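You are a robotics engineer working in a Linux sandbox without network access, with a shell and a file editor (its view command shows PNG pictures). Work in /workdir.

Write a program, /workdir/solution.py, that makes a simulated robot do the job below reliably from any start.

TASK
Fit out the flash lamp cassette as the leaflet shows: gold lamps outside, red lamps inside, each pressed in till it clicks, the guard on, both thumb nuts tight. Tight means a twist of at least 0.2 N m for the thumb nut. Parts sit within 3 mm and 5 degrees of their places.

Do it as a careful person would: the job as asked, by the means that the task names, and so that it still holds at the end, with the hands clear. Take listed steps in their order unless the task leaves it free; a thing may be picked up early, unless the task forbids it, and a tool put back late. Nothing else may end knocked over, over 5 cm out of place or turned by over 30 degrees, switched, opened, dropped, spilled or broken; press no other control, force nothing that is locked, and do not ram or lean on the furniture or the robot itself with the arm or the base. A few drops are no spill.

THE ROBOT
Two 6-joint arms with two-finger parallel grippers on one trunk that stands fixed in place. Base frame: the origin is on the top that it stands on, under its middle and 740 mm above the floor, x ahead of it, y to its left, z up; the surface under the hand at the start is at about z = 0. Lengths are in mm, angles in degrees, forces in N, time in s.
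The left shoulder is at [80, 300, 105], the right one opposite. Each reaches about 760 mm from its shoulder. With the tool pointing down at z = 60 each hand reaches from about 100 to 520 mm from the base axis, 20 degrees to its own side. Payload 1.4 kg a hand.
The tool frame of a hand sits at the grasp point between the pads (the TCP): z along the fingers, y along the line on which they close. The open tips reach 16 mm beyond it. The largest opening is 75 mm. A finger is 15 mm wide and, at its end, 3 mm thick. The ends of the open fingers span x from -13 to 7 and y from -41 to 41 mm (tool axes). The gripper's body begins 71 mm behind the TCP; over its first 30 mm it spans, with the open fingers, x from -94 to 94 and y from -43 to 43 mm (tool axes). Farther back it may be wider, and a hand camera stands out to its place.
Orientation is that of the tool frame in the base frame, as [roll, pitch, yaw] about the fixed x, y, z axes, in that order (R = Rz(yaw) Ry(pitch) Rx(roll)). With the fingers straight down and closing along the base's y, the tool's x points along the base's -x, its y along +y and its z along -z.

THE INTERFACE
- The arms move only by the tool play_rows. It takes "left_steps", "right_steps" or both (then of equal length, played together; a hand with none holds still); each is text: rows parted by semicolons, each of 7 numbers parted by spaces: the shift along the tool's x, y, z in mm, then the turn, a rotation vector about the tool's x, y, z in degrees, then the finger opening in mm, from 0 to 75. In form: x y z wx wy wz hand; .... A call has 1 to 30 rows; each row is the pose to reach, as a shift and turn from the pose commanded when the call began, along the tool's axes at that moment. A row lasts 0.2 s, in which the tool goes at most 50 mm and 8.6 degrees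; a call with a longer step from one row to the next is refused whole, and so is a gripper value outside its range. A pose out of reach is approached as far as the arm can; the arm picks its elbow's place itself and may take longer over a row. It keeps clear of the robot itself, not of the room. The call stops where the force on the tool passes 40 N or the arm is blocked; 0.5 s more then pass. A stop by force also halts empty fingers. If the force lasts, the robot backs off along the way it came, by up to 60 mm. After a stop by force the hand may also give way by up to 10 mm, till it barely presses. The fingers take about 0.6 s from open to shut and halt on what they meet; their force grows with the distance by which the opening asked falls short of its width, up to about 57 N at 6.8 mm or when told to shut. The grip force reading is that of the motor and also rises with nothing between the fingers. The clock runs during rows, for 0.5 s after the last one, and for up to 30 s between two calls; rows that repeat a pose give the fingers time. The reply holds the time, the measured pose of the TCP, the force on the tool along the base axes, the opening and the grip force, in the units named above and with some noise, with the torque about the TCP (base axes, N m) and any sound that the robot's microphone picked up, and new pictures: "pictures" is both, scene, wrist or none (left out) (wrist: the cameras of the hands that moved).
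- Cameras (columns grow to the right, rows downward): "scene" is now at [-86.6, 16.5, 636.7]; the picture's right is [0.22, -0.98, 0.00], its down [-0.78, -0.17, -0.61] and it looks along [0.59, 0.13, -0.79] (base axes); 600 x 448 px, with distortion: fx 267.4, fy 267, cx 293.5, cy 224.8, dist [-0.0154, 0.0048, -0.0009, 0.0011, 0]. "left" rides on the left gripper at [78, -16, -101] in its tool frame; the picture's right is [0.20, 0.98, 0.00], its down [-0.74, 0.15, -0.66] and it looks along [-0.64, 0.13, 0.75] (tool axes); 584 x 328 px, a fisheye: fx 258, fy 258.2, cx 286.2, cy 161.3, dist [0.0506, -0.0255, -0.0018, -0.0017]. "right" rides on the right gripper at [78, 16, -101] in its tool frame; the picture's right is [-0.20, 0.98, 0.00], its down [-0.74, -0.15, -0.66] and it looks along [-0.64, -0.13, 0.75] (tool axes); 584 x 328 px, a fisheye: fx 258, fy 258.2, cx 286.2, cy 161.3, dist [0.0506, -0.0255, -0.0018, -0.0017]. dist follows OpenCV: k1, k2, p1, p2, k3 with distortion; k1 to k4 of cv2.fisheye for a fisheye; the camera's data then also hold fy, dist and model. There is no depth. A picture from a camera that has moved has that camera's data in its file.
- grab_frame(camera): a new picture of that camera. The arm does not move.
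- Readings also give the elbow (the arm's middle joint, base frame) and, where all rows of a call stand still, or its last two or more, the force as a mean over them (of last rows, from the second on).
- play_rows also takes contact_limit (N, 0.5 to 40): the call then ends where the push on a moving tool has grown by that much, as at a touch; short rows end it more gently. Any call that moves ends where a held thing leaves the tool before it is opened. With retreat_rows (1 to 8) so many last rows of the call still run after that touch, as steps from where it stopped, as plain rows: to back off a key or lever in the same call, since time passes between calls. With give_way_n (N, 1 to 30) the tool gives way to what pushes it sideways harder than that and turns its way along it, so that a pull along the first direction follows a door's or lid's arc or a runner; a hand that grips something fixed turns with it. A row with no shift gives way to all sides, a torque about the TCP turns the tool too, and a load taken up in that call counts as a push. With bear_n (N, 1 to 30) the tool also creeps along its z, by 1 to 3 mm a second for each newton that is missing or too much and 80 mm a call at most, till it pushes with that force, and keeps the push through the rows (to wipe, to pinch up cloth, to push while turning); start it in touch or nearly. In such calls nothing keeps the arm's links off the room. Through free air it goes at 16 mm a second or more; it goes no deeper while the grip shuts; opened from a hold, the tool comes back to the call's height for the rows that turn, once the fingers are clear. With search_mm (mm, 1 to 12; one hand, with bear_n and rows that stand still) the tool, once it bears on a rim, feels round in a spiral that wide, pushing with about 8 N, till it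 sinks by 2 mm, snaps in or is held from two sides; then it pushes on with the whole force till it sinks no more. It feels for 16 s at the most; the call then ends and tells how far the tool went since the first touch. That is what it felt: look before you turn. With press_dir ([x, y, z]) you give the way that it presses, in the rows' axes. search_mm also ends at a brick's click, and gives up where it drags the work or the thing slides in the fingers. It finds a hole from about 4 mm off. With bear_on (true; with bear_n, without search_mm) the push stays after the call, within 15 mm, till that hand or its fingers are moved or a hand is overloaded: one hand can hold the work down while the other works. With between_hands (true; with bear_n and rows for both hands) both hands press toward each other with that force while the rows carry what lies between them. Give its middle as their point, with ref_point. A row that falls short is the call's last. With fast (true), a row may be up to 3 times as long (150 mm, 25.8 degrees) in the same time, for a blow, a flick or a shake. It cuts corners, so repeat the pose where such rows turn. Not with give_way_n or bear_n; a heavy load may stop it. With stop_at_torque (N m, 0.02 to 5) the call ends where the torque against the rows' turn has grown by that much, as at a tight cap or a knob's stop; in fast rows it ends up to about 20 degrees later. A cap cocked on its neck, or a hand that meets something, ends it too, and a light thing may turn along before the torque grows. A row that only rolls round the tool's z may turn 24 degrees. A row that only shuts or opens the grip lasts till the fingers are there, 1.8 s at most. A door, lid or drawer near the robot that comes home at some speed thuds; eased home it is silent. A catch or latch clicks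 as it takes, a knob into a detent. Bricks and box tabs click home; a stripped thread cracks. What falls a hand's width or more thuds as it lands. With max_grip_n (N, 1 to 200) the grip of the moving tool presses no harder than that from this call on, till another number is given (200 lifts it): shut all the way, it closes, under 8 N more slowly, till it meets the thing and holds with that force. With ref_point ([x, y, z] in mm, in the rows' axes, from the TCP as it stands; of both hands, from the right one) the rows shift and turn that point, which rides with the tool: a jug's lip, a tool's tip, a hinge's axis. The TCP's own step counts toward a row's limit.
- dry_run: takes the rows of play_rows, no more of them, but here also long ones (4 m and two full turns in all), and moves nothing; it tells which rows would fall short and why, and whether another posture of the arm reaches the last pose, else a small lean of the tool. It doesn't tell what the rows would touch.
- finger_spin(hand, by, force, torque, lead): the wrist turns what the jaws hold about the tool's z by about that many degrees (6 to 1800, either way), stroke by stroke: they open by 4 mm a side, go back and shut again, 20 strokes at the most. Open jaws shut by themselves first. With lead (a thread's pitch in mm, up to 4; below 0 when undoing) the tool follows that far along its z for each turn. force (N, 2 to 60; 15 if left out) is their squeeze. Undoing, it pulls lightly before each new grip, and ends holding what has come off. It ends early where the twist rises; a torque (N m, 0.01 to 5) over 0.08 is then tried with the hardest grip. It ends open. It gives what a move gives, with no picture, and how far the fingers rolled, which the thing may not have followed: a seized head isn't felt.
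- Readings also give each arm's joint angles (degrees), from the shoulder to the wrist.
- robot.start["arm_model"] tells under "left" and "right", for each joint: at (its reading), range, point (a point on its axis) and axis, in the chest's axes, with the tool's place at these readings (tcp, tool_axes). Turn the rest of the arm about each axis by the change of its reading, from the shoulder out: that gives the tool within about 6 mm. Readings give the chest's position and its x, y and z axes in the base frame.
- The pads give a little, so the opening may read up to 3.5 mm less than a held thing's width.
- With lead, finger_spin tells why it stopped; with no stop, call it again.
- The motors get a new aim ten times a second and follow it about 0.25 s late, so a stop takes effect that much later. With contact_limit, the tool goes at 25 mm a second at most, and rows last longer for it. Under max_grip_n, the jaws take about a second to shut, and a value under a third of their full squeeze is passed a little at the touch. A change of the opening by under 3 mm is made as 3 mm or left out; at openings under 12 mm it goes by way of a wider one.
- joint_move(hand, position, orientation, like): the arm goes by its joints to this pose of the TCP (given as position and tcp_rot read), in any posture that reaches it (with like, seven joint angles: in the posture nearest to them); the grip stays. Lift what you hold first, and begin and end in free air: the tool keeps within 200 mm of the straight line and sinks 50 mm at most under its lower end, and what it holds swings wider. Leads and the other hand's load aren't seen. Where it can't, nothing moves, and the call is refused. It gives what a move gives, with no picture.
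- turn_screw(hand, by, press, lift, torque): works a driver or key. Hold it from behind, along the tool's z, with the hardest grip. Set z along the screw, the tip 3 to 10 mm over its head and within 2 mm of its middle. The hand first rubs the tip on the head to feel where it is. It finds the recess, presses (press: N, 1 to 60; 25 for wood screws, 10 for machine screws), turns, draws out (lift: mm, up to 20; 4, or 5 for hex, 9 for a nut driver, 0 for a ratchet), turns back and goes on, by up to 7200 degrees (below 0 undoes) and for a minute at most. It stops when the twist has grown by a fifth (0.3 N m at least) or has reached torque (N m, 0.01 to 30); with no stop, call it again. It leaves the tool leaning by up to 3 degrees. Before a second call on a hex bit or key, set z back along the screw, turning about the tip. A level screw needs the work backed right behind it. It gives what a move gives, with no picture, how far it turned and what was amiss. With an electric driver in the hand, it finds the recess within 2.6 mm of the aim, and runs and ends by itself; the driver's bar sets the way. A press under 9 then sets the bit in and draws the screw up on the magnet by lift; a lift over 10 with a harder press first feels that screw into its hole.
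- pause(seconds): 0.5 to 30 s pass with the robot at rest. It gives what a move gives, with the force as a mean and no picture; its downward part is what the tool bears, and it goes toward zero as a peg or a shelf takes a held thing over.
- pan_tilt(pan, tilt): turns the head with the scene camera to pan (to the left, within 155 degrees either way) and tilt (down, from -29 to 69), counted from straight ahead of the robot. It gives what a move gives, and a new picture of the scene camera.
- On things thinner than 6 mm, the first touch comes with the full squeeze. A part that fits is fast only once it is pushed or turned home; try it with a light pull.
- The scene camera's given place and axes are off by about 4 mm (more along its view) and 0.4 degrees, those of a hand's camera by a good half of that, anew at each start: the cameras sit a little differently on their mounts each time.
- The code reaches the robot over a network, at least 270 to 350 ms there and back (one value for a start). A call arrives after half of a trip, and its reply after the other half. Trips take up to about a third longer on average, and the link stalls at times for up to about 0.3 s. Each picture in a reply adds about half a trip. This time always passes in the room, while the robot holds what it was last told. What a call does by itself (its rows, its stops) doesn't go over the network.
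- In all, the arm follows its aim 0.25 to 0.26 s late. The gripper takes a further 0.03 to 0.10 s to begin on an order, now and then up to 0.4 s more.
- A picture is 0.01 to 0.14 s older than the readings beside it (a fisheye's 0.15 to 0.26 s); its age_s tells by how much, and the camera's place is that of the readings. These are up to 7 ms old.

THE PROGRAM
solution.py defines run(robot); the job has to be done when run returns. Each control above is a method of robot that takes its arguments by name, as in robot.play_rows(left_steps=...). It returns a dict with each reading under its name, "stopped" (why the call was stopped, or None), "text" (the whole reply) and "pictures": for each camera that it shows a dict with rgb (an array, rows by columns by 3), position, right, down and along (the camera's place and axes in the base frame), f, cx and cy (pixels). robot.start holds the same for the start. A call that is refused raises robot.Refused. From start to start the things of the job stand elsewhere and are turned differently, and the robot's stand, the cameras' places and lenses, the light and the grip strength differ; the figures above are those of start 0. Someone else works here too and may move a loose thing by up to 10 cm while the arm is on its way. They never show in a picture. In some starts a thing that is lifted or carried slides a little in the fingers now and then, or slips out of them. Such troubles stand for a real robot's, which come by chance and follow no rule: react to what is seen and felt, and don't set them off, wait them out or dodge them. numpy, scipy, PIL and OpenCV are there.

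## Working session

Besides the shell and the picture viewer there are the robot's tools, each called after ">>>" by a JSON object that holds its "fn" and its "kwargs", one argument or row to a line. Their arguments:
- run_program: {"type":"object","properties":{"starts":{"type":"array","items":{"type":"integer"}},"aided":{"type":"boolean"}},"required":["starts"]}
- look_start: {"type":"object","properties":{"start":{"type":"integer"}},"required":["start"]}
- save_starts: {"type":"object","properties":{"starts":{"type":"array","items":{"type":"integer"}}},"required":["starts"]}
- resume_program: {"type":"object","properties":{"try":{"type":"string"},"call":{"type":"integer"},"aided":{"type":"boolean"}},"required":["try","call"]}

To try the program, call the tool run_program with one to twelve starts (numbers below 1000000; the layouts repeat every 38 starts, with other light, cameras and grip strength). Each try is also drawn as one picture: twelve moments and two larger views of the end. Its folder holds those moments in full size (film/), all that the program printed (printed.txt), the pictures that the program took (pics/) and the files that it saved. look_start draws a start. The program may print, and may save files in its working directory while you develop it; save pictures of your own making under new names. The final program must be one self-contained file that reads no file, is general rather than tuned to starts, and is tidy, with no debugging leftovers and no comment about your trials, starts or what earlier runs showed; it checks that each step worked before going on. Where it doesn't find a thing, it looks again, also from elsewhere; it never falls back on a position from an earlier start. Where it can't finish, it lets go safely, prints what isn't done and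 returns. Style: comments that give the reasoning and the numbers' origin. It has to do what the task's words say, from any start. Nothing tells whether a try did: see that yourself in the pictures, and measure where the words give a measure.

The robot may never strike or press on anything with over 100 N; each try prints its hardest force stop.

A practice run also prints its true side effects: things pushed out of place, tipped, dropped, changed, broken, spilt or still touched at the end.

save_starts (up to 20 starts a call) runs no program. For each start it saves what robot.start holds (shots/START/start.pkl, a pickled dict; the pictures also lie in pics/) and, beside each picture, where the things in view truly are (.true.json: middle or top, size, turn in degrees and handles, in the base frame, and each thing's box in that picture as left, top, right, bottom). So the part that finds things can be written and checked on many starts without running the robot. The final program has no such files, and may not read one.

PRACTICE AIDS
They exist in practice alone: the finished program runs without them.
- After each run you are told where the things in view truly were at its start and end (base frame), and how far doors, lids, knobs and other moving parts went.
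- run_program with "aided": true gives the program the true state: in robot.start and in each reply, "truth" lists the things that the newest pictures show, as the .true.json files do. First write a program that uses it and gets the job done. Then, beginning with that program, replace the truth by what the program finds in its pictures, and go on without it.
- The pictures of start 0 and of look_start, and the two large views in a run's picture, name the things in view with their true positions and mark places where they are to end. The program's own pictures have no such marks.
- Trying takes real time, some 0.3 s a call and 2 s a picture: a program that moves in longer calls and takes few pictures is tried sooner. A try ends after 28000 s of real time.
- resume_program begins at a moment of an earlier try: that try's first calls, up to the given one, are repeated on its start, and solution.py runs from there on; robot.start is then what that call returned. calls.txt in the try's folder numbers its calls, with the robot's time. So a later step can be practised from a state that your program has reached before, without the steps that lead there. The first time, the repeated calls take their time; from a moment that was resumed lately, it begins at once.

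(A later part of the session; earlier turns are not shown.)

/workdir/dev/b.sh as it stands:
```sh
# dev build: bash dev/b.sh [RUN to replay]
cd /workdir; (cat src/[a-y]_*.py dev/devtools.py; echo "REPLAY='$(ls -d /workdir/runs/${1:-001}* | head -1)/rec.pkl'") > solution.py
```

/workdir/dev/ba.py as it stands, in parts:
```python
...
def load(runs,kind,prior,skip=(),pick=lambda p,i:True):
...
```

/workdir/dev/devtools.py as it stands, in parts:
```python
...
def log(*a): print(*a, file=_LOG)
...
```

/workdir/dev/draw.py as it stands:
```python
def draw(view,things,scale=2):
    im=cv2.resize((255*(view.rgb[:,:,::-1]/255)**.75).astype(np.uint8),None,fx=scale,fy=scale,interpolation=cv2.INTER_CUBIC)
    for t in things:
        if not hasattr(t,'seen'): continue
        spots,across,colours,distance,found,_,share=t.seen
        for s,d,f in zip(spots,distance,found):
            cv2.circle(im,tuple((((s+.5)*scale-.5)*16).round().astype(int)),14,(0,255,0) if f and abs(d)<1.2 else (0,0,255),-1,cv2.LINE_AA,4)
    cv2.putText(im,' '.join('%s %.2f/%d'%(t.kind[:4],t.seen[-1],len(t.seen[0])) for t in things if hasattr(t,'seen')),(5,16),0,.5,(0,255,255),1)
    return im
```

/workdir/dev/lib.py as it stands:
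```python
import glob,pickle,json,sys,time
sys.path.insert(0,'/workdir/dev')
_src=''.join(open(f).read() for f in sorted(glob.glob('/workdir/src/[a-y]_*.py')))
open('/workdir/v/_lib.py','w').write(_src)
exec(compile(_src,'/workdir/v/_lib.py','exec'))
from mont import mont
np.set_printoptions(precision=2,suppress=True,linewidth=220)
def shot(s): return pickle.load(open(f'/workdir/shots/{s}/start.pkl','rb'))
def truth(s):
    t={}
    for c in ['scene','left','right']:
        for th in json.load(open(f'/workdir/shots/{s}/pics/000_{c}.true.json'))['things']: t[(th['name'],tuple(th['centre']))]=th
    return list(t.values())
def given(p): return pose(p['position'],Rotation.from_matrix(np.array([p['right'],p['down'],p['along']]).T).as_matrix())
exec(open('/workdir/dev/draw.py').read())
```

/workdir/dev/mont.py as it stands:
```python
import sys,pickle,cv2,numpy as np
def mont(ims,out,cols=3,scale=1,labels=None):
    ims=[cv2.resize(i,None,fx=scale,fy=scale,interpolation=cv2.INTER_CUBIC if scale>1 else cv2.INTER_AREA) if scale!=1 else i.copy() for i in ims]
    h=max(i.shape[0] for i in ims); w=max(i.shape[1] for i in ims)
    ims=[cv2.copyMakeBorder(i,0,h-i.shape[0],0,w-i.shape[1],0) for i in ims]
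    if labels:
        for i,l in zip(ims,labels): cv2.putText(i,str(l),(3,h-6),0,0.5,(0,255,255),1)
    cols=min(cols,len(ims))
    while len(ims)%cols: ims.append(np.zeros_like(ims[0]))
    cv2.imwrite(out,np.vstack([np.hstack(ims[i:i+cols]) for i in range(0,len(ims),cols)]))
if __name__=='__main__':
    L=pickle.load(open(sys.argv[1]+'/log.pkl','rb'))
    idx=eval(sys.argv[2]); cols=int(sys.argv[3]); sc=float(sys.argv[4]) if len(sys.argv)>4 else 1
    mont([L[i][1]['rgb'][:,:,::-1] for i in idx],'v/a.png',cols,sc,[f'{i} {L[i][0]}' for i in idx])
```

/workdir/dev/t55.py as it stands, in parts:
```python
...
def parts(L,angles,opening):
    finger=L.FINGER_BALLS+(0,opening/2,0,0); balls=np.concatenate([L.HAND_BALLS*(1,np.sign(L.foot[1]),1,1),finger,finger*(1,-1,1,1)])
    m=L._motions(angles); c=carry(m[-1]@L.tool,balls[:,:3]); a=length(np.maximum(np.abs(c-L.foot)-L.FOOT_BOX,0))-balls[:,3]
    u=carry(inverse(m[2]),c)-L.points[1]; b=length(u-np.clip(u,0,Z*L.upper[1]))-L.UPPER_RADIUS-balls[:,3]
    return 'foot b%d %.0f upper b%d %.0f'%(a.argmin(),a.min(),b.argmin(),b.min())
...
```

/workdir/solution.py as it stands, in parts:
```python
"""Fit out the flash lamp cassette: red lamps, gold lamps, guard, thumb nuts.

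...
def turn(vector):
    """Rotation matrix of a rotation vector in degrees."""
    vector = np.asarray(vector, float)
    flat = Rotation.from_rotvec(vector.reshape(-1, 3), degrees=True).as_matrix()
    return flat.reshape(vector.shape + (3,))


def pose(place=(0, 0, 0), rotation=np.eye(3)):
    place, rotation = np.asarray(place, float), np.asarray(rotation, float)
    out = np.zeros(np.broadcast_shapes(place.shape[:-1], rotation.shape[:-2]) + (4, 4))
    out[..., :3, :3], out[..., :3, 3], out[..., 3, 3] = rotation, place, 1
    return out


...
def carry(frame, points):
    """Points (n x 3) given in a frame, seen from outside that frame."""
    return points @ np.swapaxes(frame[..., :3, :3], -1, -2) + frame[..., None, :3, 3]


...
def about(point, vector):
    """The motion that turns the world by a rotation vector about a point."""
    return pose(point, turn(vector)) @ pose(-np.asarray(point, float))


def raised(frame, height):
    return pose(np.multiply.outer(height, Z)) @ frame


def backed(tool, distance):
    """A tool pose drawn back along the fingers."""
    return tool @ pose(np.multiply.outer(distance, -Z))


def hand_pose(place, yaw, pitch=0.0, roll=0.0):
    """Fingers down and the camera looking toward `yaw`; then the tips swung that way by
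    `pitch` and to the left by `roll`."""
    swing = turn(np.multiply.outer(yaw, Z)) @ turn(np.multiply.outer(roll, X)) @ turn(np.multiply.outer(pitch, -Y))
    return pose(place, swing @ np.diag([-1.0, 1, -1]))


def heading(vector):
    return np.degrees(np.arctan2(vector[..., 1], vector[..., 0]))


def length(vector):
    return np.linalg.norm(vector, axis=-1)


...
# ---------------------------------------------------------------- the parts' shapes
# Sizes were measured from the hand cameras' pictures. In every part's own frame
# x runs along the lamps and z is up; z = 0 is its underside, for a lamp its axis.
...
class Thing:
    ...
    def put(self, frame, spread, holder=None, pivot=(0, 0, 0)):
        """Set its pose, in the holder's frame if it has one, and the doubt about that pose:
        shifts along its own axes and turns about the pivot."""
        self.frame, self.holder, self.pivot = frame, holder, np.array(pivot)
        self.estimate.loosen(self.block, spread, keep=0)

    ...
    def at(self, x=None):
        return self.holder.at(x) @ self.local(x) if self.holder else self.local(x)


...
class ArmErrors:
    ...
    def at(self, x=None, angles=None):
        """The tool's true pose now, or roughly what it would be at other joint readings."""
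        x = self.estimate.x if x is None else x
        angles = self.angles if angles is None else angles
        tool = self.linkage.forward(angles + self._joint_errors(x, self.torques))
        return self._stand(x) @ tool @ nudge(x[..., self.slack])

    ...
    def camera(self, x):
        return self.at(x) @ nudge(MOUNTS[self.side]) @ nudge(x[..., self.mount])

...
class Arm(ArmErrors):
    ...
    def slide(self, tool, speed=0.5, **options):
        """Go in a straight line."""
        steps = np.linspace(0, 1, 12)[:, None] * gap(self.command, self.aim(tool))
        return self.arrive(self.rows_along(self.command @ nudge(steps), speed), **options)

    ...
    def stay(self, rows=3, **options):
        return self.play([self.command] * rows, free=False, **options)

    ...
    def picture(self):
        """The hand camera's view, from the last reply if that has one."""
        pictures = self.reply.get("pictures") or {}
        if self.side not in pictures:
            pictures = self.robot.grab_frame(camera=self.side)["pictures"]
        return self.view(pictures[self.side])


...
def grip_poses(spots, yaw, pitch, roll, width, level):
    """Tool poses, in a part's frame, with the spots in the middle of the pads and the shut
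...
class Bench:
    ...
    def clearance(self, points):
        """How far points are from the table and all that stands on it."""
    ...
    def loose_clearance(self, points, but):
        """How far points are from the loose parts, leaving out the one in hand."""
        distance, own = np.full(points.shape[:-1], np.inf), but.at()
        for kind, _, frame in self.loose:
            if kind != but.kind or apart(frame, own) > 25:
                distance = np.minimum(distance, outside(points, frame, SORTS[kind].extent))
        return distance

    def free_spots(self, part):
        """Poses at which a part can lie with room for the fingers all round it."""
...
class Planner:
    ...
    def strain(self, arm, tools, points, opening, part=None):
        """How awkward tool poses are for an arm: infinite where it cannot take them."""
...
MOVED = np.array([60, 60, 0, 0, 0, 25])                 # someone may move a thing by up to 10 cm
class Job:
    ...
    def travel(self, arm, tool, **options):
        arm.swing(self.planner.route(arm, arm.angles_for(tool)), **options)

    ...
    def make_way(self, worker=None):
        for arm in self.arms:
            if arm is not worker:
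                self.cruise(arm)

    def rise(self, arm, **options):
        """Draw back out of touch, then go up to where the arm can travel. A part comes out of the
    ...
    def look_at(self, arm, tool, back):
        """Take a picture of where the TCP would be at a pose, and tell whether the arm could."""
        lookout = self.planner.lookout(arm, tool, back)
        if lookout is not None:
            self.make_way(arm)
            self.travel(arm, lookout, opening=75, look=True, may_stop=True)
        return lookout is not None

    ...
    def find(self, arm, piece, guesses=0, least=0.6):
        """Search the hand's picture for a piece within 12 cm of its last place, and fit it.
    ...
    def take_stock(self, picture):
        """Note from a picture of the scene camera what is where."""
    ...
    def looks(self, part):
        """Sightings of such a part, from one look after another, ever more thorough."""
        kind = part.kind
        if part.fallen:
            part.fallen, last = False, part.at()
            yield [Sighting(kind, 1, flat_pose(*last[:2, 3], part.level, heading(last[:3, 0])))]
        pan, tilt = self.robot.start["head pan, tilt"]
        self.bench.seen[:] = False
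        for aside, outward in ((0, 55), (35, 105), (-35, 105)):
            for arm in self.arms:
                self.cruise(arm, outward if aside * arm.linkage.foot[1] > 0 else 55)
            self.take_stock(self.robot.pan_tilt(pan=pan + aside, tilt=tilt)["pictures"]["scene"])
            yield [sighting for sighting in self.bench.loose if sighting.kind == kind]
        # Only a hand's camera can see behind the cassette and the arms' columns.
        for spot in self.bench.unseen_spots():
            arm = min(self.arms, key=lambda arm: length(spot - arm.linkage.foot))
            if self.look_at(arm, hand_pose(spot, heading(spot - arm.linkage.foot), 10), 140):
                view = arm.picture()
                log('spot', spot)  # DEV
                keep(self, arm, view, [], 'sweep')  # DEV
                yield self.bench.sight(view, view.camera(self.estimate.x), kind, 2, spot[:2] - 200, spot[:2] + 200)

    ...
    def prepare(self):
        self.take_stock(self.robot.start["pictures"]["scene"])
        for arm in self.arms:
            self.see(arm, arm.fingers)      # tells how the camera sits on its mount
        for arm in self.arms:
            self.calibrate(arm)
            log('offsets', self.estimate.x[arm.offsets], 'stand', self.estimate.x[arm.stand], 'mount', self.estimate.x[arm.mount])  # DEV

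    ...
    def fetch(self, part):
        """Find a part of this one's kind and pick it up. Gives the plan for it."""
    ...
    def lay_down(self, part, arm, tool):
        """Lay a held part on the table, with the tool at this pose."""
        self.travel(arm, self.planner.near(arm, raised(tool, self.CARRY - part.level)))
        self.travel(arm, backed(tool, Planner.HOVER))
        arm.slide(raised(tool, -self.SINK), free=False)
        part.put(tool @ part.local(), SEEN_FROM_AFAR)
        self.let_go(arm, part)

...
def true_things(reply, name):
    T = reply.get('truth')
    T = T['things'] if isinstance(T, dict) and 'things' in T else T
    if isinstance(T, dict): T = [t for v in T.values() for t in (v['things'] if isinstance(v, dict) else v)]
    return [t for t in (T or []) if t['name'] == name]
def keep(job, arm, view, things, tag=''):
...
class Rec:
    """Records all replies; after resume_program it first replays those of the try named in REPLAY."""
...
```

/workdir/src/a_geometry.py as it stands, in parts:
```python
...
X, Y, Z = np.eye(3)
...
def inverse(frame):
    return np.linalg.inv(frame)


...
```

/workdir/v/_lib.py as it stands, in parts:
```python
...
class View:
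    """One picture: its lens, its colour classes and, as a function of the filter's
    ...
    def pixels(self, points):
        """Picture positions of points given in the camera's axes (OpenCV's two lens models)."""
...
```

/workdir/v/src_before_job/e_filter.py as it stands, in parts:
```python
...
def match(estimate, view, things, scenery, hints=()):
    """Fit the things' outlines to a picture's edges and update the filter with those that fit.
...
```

View /workdir/v/a.png

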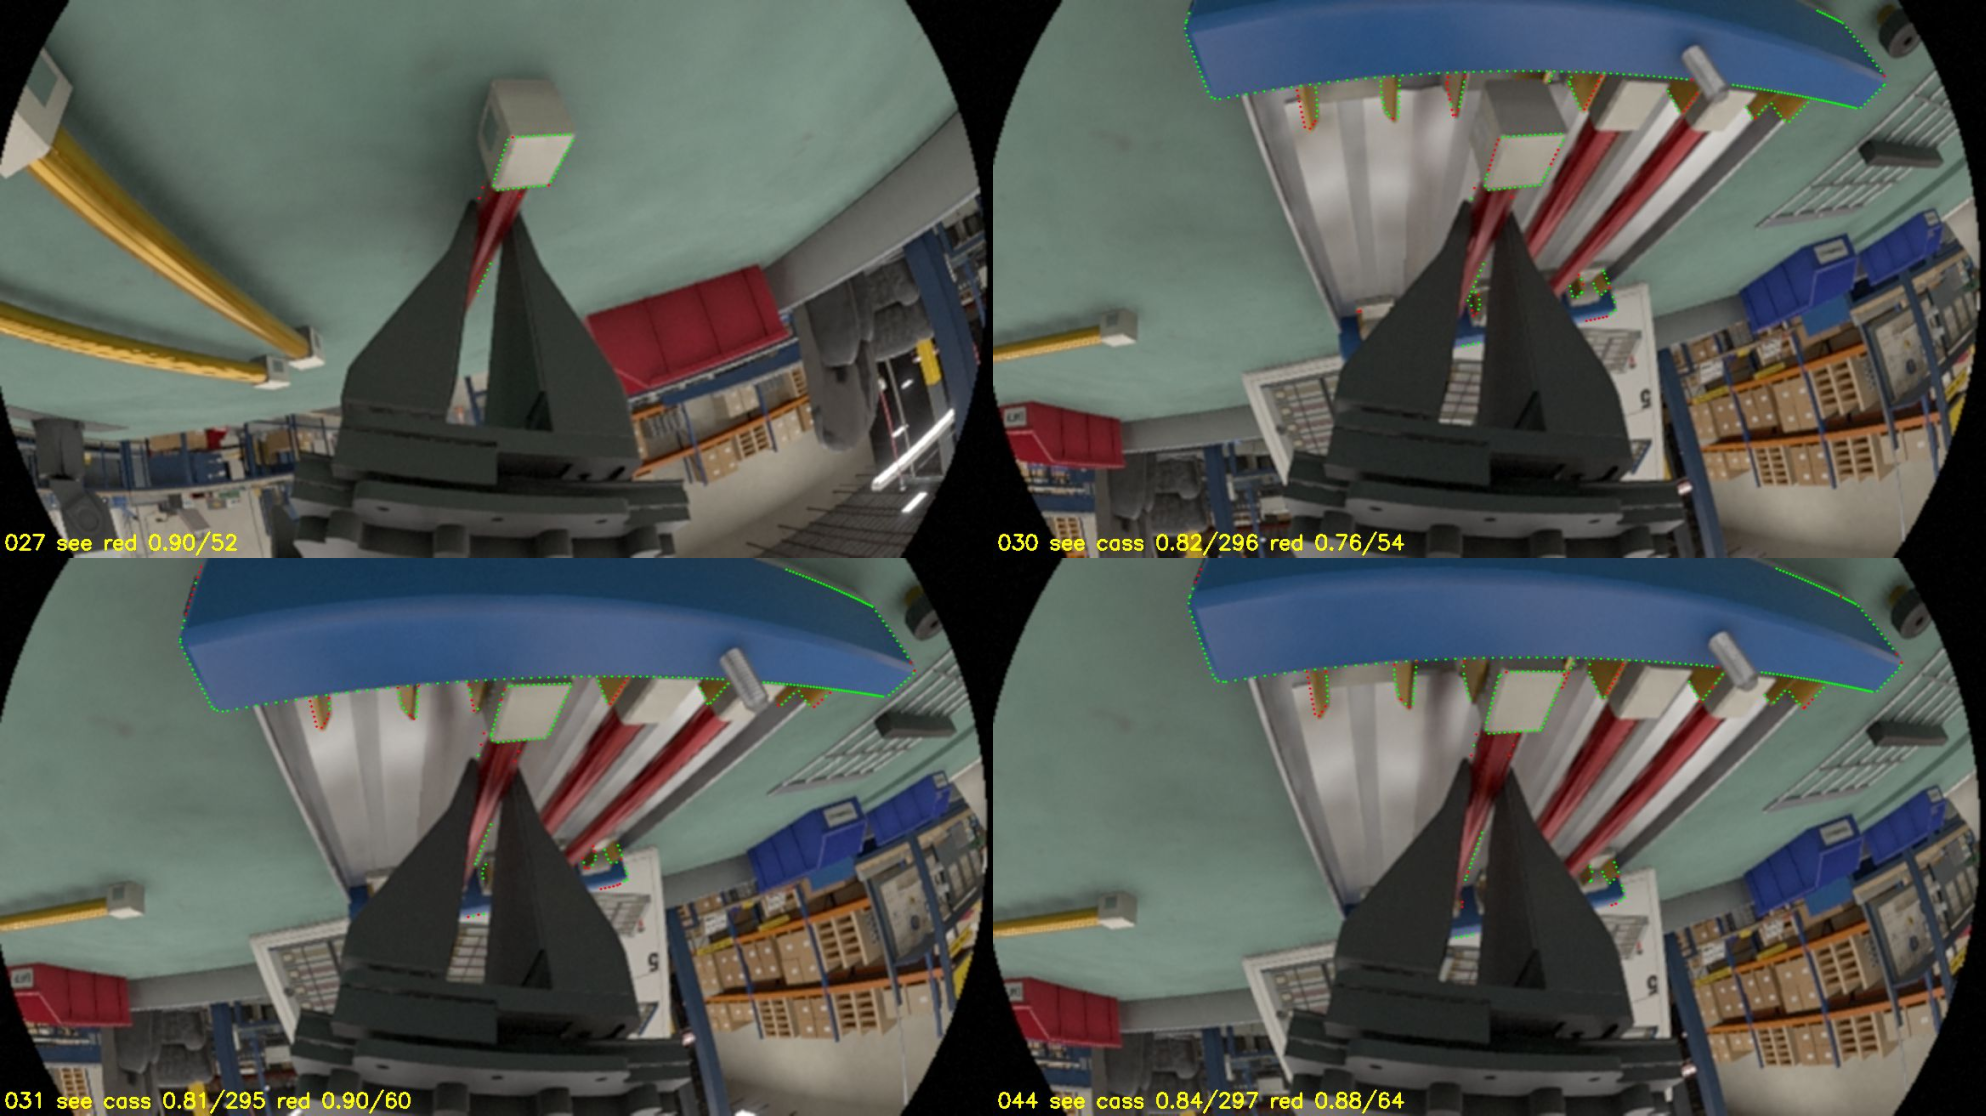

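```bash
cd /workdir && cat > dev/t60.py <<'E'
import glob,re,sys,collections,numpy as np
R=collections.defaultdict(list)
for f in sorted(glob.glob('/workdir/runs/0[2-9]*/log.txt')):
    if f.split('/')[3][:3]<sys.argv[1]: continue
    cur=None
    for l in open(f):
        m=re.match(r"PLAN (red|gold) (\w+) home .*_pitch': (\S+), '_roll': (\S+), '_back': (\S+)}",l)
        if m: cur=[(m[2][0],float(m[4]),float(m[3])),0,[]]
        elif l.startswith('PLAN'): cur=None
        elif cur and re.match(r'over \[ *\S+ +\S+ +-',l): cur[1]+=1
        elif cur and cur[1]==0 and 'in cass' in l and 'tilt 9' not in l: cur[2]=[float(a) for a in re.findall(r'err \[([^\]]*)\]',l)[-1].split()]
        elif cur and l.startswith('clicked'): R[cur[0]].append('%d(%.0f,%.0f)'%(cur[1],*cur[2][:2]) if cur[2] else str(cur[1])); cur=None
        elif cur and l.startswith('TROUBLE'):
            if 'rim' in l and cur[2]: R[cur[0]].append('X(%.0f,%.0f)'%tuple(cur[2][:2]))
            cur=None
for k in sorted(R): print(k,len(R[k]),' '.join(R[k][:14]))
E
python3 dev/t60.py 022
```

```text
('l', -18.0, 5.0) 1 1(-0,-0)
('l', -12.0, 25.0) 1 1(-1,-0)
('l', -6.0, 15.0) 4 1(2,0) 2(2,0) 1(-2,-0) 1(1,0)
('l', -6.0, 20.0) 1 1(2,-0)
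('l', 0.0, 10.0) 38 1(1,-0) 1(1,-0) 1(2,-0) 1(2,0) 2(-1,0) 1(1,-0) 1(1,-0) 1(2,-0) 1(1,-1) 1(-2,-0) 1(1,-0) 1(0,-0) 1(1,-0) 1(2,-0)
('l', 0.0, 15.0) 6 1(1,-0) 2(2,-1) 1(1,-0) 1(1,0) 1(2,-1) 1(1,0)
('l', 0.0, 20.0) 5 1(3,-0) 1(0,-1) 1(0,-0) 1(1,-1) 1(0,-0)
('l', 0.0, 25.0) 1 1(2,-1)
('l', 0.0, 30.0) 1 1(1,-1)
('l', 6.0, 10.0) 1 1(1,-0)
('l', 6.0, 15.0) 3 1(3,0) 1(2,0) 1(3,0)
('l', 6.0, 20.0) 7 1(2,-0) 1(1,-1) 1(1,-1) 4(2,-0) 1(1,-1) X(2,-1) 1(2,-0)
('l', 12.0, 30.0) 3 1(-0,-1) X(3,-1) 1(0,-1)
('l', 18.0, 25.0) 1 X(4,-2)
('l', 18.0, 30.0) 2 X(4,-2) X(4,-2)
('r', -18.0, 15.0) 1 1(-1,-1)
('r', -12.0, 0.0) 1 1(-1,-1)
('r', -12.0, 10.0) 1 X(-1,-1)
('r', -12.0, 15.0) 1 1(-1,-0)
('r', -12.0, 20.0) 5 1(-1,-1) 1(-0,-1) 1(-2,-2) 1(-0,-0) 1(-0,-0)
('r', -6.0, 10.0) 3 1(-0,-1) 1(-2,-1) 1(-2,-1)
('r', -6.0, 15.0) 3 1(-1,1) 1(-2,-1) 1(-0,-0)
('r', -6.0, 20.0) 4 1(-1,-1) 1(-2,-0) 1(-0,0) 1(-2,-1)
('r', -6.0, 25.0) 2 1(-0,-0) 1(-1,-1)
('r', -6.0, 30.0) 1 4(-1,0)
('r', 0.0, 10.0) 34 1(-1,0) 2(-0,1) 1(-1,0) 4(-1,-0) 1(2,1) 2(0,0) 1(0,1) 2(-3,0) 2(-3,-1) 1(-2,1) 1(-1,-0) 1(-0,-1) 1(-0,-1) 1(-1,-1)
('r', 0.0, 15.0) 8 1(-4,0) 1(-1,-0) 4(-3,-1) 1(-0,0) 1(-1,-0) 1(-0,-0) 1(-0,0) 1(-1,-0)
('r', 0.0, 20.0) 5 1(3,1) 2(-1,-1) 1(-0,-0) 1(0,-1) 1(-0,-0)
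('r', 0.0, 25.0) 3 1(-2,-1) 1(-2,-0) 1(-1,-1)
('r', 0.0, 30.0) 2 1(-2,-0) 1(-1,-0)
('r', 6.0, 5.0) 1 1(-1,-0)
('r', 6.0, 20.0) 4 1(-2,0) 2(2,0) 2(2,0) 1(1,0)
('r', 6.0, 25.0) 1 2(-2,1)
('r', 12.0, 10.0) 1 1(-3,0)
('r', 12.0, 15.0) 1 1(1,-1)
('r', 12.0, 20.0) 3 1(-2,-0) 1(3,-0) 1(2,-1)
('r', 18.0, 20.0) 1 1(2,-1)
('r', 18.0, 25.0) 1 4(-4,1)
```

```bash
cd /workdir && python3 - <<'E'
import sys; sys.path.insert(0,'dev')
from lib import *
for s in (2,3,5,9):
    print(s,[(t['name'][-5:],t['centre'][:2]) for t in truth(s) if t['name'] in('thumb nut','lamp guard','lamp cassette')])
print(truth(2)[0]); print([t for t in truth(2) if 'nut' in t['name']][0])
E
cat > dev/x9.py <<'E'


def run(robot):
    robot = Rec(robot)
    job = Job(robot); job.prepare()
    nut = job.parts[-1]; P = job.planner
    plan = job.fetch(nut); arm = plan.arm
    job.rise(arm)
    spots = job.bench.free_spots(nut)
    ends = hand_pose(np.zeros(3), 0, np.array([-40., 0, 40])); ends = raised(backed(ends, 8), 13)
    tools = spots[:, None, None] @ nut.turns[::3, None] @ ends
    cost = P.strain(arm, tools, arm.body[:0].tolist() + [[0, 0, -60]], 44).max(-1) - np.minimum(job.bench.clearance(spots[:, :3, 3] + 200 * Z), 200)[:, None] / 200 - np.minimum(job.bench.loose_clearance(spots[:, :3, 3], nut), 120)[:, None] / 100
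    i, j = np.unravel_index(cost.argmin(), cost.shape); spot = spots[i] @ nut.turns[3 * j]
    log('spot', spot[:3, 3], heading(spot[:3, 0]), cost.min())
    k = P.strain(arm, spot @ nut.turns @ plan.grip, arm.body, 44).argmin()
    job.lay_down(nut, arm, spot @ nut.turns[k] @ plan.grip)
    def truth():
        return min(true_things(arm.reply, 'thumb nut'), key=lambda u: length(np.array(u['centre'][:2]) - spot[:2, 3]))
    def survey(tag):
        for yaw in (0, 90, 180, 270):
            tool = spot @ pose(rotation=turn(Z * yaw)) @ nut.grips[10]
            if not np.isfinite(P.strain(arm, backed(tool, 25)[None], arm.body, 44))[0]: continue
            for back in (90, 25):
                if back == 90: job.look_at(arm, tool, 90)
                else: job.travel(arm, backed(tool, 25), opening=44, settle=True, look=True)
                view = arm.picture(); keep(job, arm, view, [], tag); log(tag, yaw, back, truth())
                pickle.dump((tag, arm.side, arm.reply['pictures'][arm.side], view.camera(job.estimate.x), arm.width, arm.at(), truth(), spot), out); out.flush()
            job.rise(arm)
        job.make_way()
        pic = robot.pan_tilt(pan=robot.start["head pan, tilt"][0], tilt=robot.start["head pan, tilt"][1])['pictures']['scene']
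        pickle.dump((tag, 'scene', pic), out); out.flush(); job.take_stock(pic)
    out = open('views.pkl', 'wb')
    job.look_at(arm, spot @ nut.grips[10], 90); nut.put(spot, MOVED); job.find(arm, nut)
    offset = nut.at()[:2, 3] - truth()['centre'][:2]; log('offset', offset)
    for tag, height, new_height, a, b in (('lean', 12.5, 13.2, 25, -25), ('rim', 12.9, 13.6, 22, -22), ('head', 13.4, 9, 38, -38)):
        job.look_at(arm, spot @ nut.grips[10], 90)
        spot[:2, 3] = truth()['centre'][:2] + offset
        centre = carry(spot, np.array([[{'lean': 0, 'rim': 0, 'head': 0}[tag], 0, height]]))[0]
        grip = spot @ grip_poses(np.array([[0, 0, height]]), 0, np.array([a]), 0, 25.6, 0)[0]
        job.travel(arm, backed(grip, 25), opening=50, settle=True)
        arm.slide(raised(grip, -3), settle=True, free=False); arm.stay(opening=0, look=True); log('width', arm.width, truth())
        arm.slide(raised(grip, 20))
        goal = about(centre, spot[:3, 1] * (a - b)) @ grip
        arm.slide(raised(goal, 22)); arm.slide(raised(goal, new_height - height - 3), free=False, look=True); log('down', truth())
        arm.stay(opening=44); job.rise(arm)
        survey(tag)
    job.make_way()
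E
bash dev/b.sh 022 && cat dev/x9.py >> solution.py
```

```text
2 [('sette', [421.0, 67.0]), ('guard', [300.0, 484.0]), ('b nut', [253.0, 172.0]), ('b nut', [307.0, 264.0])]
3 [('sette', [449.0, -13.0]), ('guard', [424.0, 327.0]), ('b nut', [128.0, 234.0]), ('b nut', [203.0, 100.0])]
5 [('sette', [347.0, 85.0]), ('guard', [377.0, 436.0]), ('b nut', [165.0, 246.0]), ('b nut', [433.0, 253.0])]
9 [('sette', [324.0, 226.0]), ('guard', [389.0, 593.0]), ('b nut', [91.0, 142.0]), ('b nut', [137.0, 453.0])]
{'name': 'lamp cassette', 'centre': [421.0, 67.0, 27.0], 'size': [270.0, 208.0, 54.0], 'yaw': -90.0, 'tilt': 0, 'foot_top_z': [0.0, 54.0], 'box': [435, -79, 583, 159]}
{'name': 'thumb nut', 'centre': [253.0, 172.0, 9.0], 'size': [27.0, 27.0, 18.0], 'yaw': 168.0, 'tilt': 0, 'foot_top_z': [0.0, 18.0]}
```

>>> {"fn": "run_program", "kwargs": {
  "starts": [2],
  "aided": true
}}

```text
start 2: the program ran to its end; ended at 284 s after 98 calls; force stops 0; side effects: none; picture: runs/030_start2/film.png
truly, at the start (base frame, mm): lamp cassette middle [421.0, 67.0, 27.0], turned -90.0 degrees; lamp guard middle [300.0, 484.0, 10.0], turned -74.0 degrees; quartz lamp middle [337.0, -203.0, 9.0], turned -89.0 degrees; quartz lamp middle [189.0, -125.0, 9.0], turned 91.0 degrees; quartz lamp middle [391.0, -221.0, 9.0], turned -87.0 degrees; quartz lamp middle [558.0, -302.0, 9.0], turned 112.0 degrees; quartz lamp middle [472.0, -220.0, 9.0], turned 94.0 degrees; thumb nut middle [253.0, 172.0, 9.0], turned 168.0 degrees; thumb nut middle [307.0, 264.0, 9.0], turned -12.0 degrees; leaflet middle [703.0, 189.0, 133.0], turned -92.0 degrees; terminal block middle [718.0, -450.0, 12.0], turned 91.0 degrees; parts bin middle [719.0, -460.0, 38.0], turned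 -86.0 degrees
truly, at the end (base frame, mm): lamp cassette middle [421.0, 67.0, 27.0], turned -90.0 degrees; lamp guard middle [300.0, 484.0, 10.0], turned -74.0 degrees; quartz lamp middle [337.0, -203.0, 9.0], turned -89.0 degrees; quartz lamp middle [189.0, -125.0, 9.0], turned 91.0 degrees; quartz lamp middle [391.0, -221.0, 9.0], turned -87.0 degrees; quartz lamp middle [558.0, -302.0, 9.0], turned 112.0 degrees; quartz lamp middle [472.0, -220.0, 9.0], turned 94.0 degrees; thumb nut middle [171.0, 111.0, 9.0], turned -29.0 degrees; thumb nut middle [307.0, 264.0, 9.0], turned -12.0 degrees
```

```bash
cd /workdir && grep -v "^  \[" runs/030_start2/log.txt | tail -62 | sed "s/'name': 'thumb nut', //; s/, 'box.*//" | cut -c1-170
```

```text
  pic 007 see cass 0.79/455 | cass [421  67  27]/-90/0 err [-2.6  5.5  0. ]
offsets [ 1.2 -0.3  0.  -1.7  1.   1.2] stand [-0.4 -1.  -0.4 -0.2 -0.7  0. ] mount [-0.8 -0.6  0.4 -0.1 -0.1 -0.2]
stock: cassette 0.81 [429.  68.] leaflet 1.00 [612. 194.]
   gold 0.99 348,-209 gold 0.89 486,-227 guard 0.81 312,493 guard 0.63 336,499 nut 0.99 258,175 nut 0.98 315,268 nut 0.80 390,514 red 1.00 195,-128 red 0.90 402,-230 red 
find nut 1.00:1.00
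  pic 008 find nut 1.00/33 | nut [253 172   9]/168/0 err [-5.1  2.1  0. ]
PLAN nut left home cost 0.0 {'_pitch': 0.0} [247.9 174.1] -> [416.2 197.5] 190.0
  pic 009 see nut 1.00/48 | nut [253 172   9]/168/0 err [-5.4  2.  -0. ]
  tips at 1.2
  pic 010 see nut 1.00/30 | nut [253 172   9]/168/0 err [-5.6  2.  -0. ]
spot [160. 120.   0.] 0.0 -1.9579692111359148
find nut 0.96:1.00
  pic 011 find nut 1.00/31 | nut [162 122   9]/176/0 err [-0.8 -2.3 -0. ]
offset [-0.8 -2.3]
width 25.9 {'centre': [162.0, 120.0, 9.0], 'size': [27.0, 27.0, 18.0], 'yaw': 175.0, 'tilt': 1, 'foot_top_z': [0.0, 18.0]}
down {'centre': [163.0, 119.0, 12.0], 'size': [27.0, 27.0, 18.0], 'yaw': 174.0, 'tilt': 49, 'foot_top_z': [-5.0, 28.0]}
  pic 012 lean  | 
lean 0 90 {'centre': [162.0, 116.0, 11.0], 'size': [27.0, 27.0, 18.0], 'yaw': -169.0, 'tilt': 45, 'foot_top_z': [-8.0, 30.0]}
  pic 013 lean  | 
lean 0 25 {'centre': [162.0, 116.0, 11.0], 'size': [27.0, 27.0, 18.0], 'yaw': -169.0, 'tilt': 45, 'foot_top_z': [-8.0, 30.0]}
  pic 014 lean  | 
lean 180 90 {'centre': [162.0, 116.0, 11.0], 'size': [27.0, 27.0, 18.0], 'yaw': -169.0, 'tilt': 45, 'foot_top_z': [-8.0, 30.0]}
  pic 015 lean  | 
lean 180 25 {'centre': [162.0, 116.0, 11.0], 'size': [27.0, 27.0, 18.0], 'yaw': -169.0, 'tilt': 45, 'foot_top_z': [-8.0, 30.0]}
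  pic 016 lean  | 
lean 270 90 {'centre': [162.0, 116.0, 11.0], 'size': [27.0, 27.0, 18.0], 'yaw': -169.0, 'tilt': 45, 'foot_top_z': [-8.0, 30.0]}
  pic 017 lean  | 
lean 270 25 {'centre': [162.0, 116.0, 11.0], 'size': [27.0, 27.0, 18.0], 'yaw': -169.0, 'tilt': 45, 'foot_top_z': [-8.0, 30.0]}
stock: cassette 0.81 [429.  68.] leaflet 1.00 [612. 194.]
   gold 0.99 348,-209 gold 0.89 486,-227 guard 0.82 312,493 guard 0.62 336,499 nut 0.99 168,115 nut 0.99 315,268 nut 0.80 390,514 red 1.00 195,-128 red 0.89 402,-230 red 
width 27.0 {'centre': [162.0, 114.0, 11.0], 'size': [27.0, 27.0, 18.0], 'yaw': -169.0, 'tilt': 45, 'foot_top_z': [-7.0, 30.0]}
down {'centre': [165.0, 113.0, 13.0], 'size': [27.0, 27.0, 18.0], 'yaw': -113.0, 'tilt': 88, 'foot_top_z': [-3.0, 29.0]}
  pic 018 rim  | 
rim 0 90 {'centre': [166.0, 112.0, 14.0], 'size': [27.0, 27.0, 18.0], 'yaw': -102.0, 'tilt': 90, 'foot_top_z': [-2.0, 30.0]}
  pic 019 rim  | 
rim 0 25 {'centre': [166.0, 112.0, 14.0], 'size': [27.0, 27.0, 18.0], 'yaw': -102.0, 'tilt': 90, 'foot_top_z': [-2.0, 30.0]}
  pic 020 rim  | 
rim 180 90 {'centre': [166.0, 112.0, 14.0], 'size': [27.0, 27.0, 18.0], 'yaw': -102.0, 'tilt': 90, 'foot_top_z': [-2.0, 30.0]}
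  pic 021 rim  | 
rim 180 25 {'centre': [166.0, 112.0, 14.0], 'size': [27.0, 27.0, 18.0], 'yaw': -102.0, 'tilt': 90, 'foot_top_z': [-2.0, 30.0]}
  pic 022 rim  | 
rim 270 90 {'centre': [166.0, 112.0, 14.0], 'size': [27.0, 27.0, 18.0], 'yaw': -102.0, 'tilt': 90, 'foot_top_z': [-2.0, 30.0]}
  pic 023 rim  | 
rim 270 25 {'centre': [166.0, 112.0, 14.0], 'size': [27.0, 27.0, 18.0], 'yaw': -102.0, 'tilt': 90, 'foot_top_z': [-2.0, 30.0]}
stock: cassette 0.81 [429.  68.] leaflet 1.00 [612. 194.]
   gold 0.99 348,-209 gold 0.89 486,-227 guard 0.82 312,493 guard 0.63 336,499 nut 0.99 315,268 red 1.00 195,-128 red 0.90 402,-230 red 0.80 570,-311
width 26.6 {'centre': [166.0, 108.0, 13.0], 'size': [27.0, 27.0, 18.0], 'yaw': -98.0, 'tilt': 91, 'foot_top_z': [-4.0, 31.0]}
down {'centre': [170.0, 110.0, 12.0], 'size': [27.0, 27.0, 18.0], 'yaw': -23.0, 'tilt': 165, 'foot_top_z': [0.0, 25.0]}
  pic 024 head  | 
head 0 90 {'centre': [171.0, 111.0, 9.0], 'size': [27.0, 27.0, 18.0], 'yaw': -29.0, 'tilt': 180, 'foot_top_z': [0.0, 18.0]}
  pic 025 head  | 
head 0 25 {'centre': [171.0, 111.0, 9.0], 'size': [27.0, 27.0, 18.0], 'yaw': -29.0, 'tilt': 180, 'foot_top_z': [0.0, 18.0]}
  pic 026 head  | 
head 180 90 {'centre': [171.0, 111.0, 9.0], 'size': [27.0, 27.0, 18.0], 'yaw': -29.0, 'tilt': 180, 'foot_top_z': [0.0, 18.0]}
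  pic 027 head  | 
head 180 25 {'centre': [171.0, 111.0, 9.0], 'size': [27.0, 27.0, 18.0], 'yaw': -29.0, 'tilt': 180, 'foot_top_z': [0.0, 18.0]}
  pic 028 head  | 
head 270 90 {'centre': [171.0, 111.0, 9.0], 'size': [27.0, 27.0, 18.0], 'yaw': -29.0, 'tilt': 180, 'foot_top_z': [0.0, 18.0]}
  pic 029 head  | 
head 270 25 {'centre': [171.0, 111.0, 9.0], 'size': [27.0, 27.0, 18.0], 'yaw': -29.0, 'tilt': 180, 'foot_top_z': [0.0, 18.0]}
stock: cassette 0.81 [429.  68.] leaflet 1.00 [612. 194.]
   gold 0.99 348,-209 gold 0.89 486,-224 guard 0.82 312,493 guard 0.63 336,499 nut 0.98 312,268 nut 0.81 390,514 red 1.00 195,-128 red 0.90 402,-230 red 0.80 570,-311
```

```bash
cd /workdir && cat > dev/t61.py <<'E'
import sys; sys.path.insert(0,'dev')
from lib import *
f=open('runs/030_start2/views.pkl','rb'); V=[]
while True:
    try: V.append(pickle.load(f))
    except EOFError: break
if __name__=='__main__':
    ims=[]
    for v in V:
        if v[1]=='scene': continue
        tag,side,pic,cam,w,tool,t,spot=v
        view=View(pic,lambda s:cam,None)
        p=view.pixels(carry(inverse(cam),np.array([np.r_[np.array(t['centre'][:2])+(-.8,-2.3),t['centre'][2]]])))[0].astype(int)
        im=np.pad(pic['rgb'],((40,40),(40,40),(0,0)))[p[1]:p[1]+80,p[0]:p[0]+80,::-1]
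        ims.append(cv2.resize((255*(im/255)**.6).astype(np.uint8),None,fx=4,fy=4,interpolation=cv2.INTER_CUBIC))
    mont(ims,'/workdir/v/a.png',6,1)
E
python3 dev/t61.py
```

```text
(no output)
```

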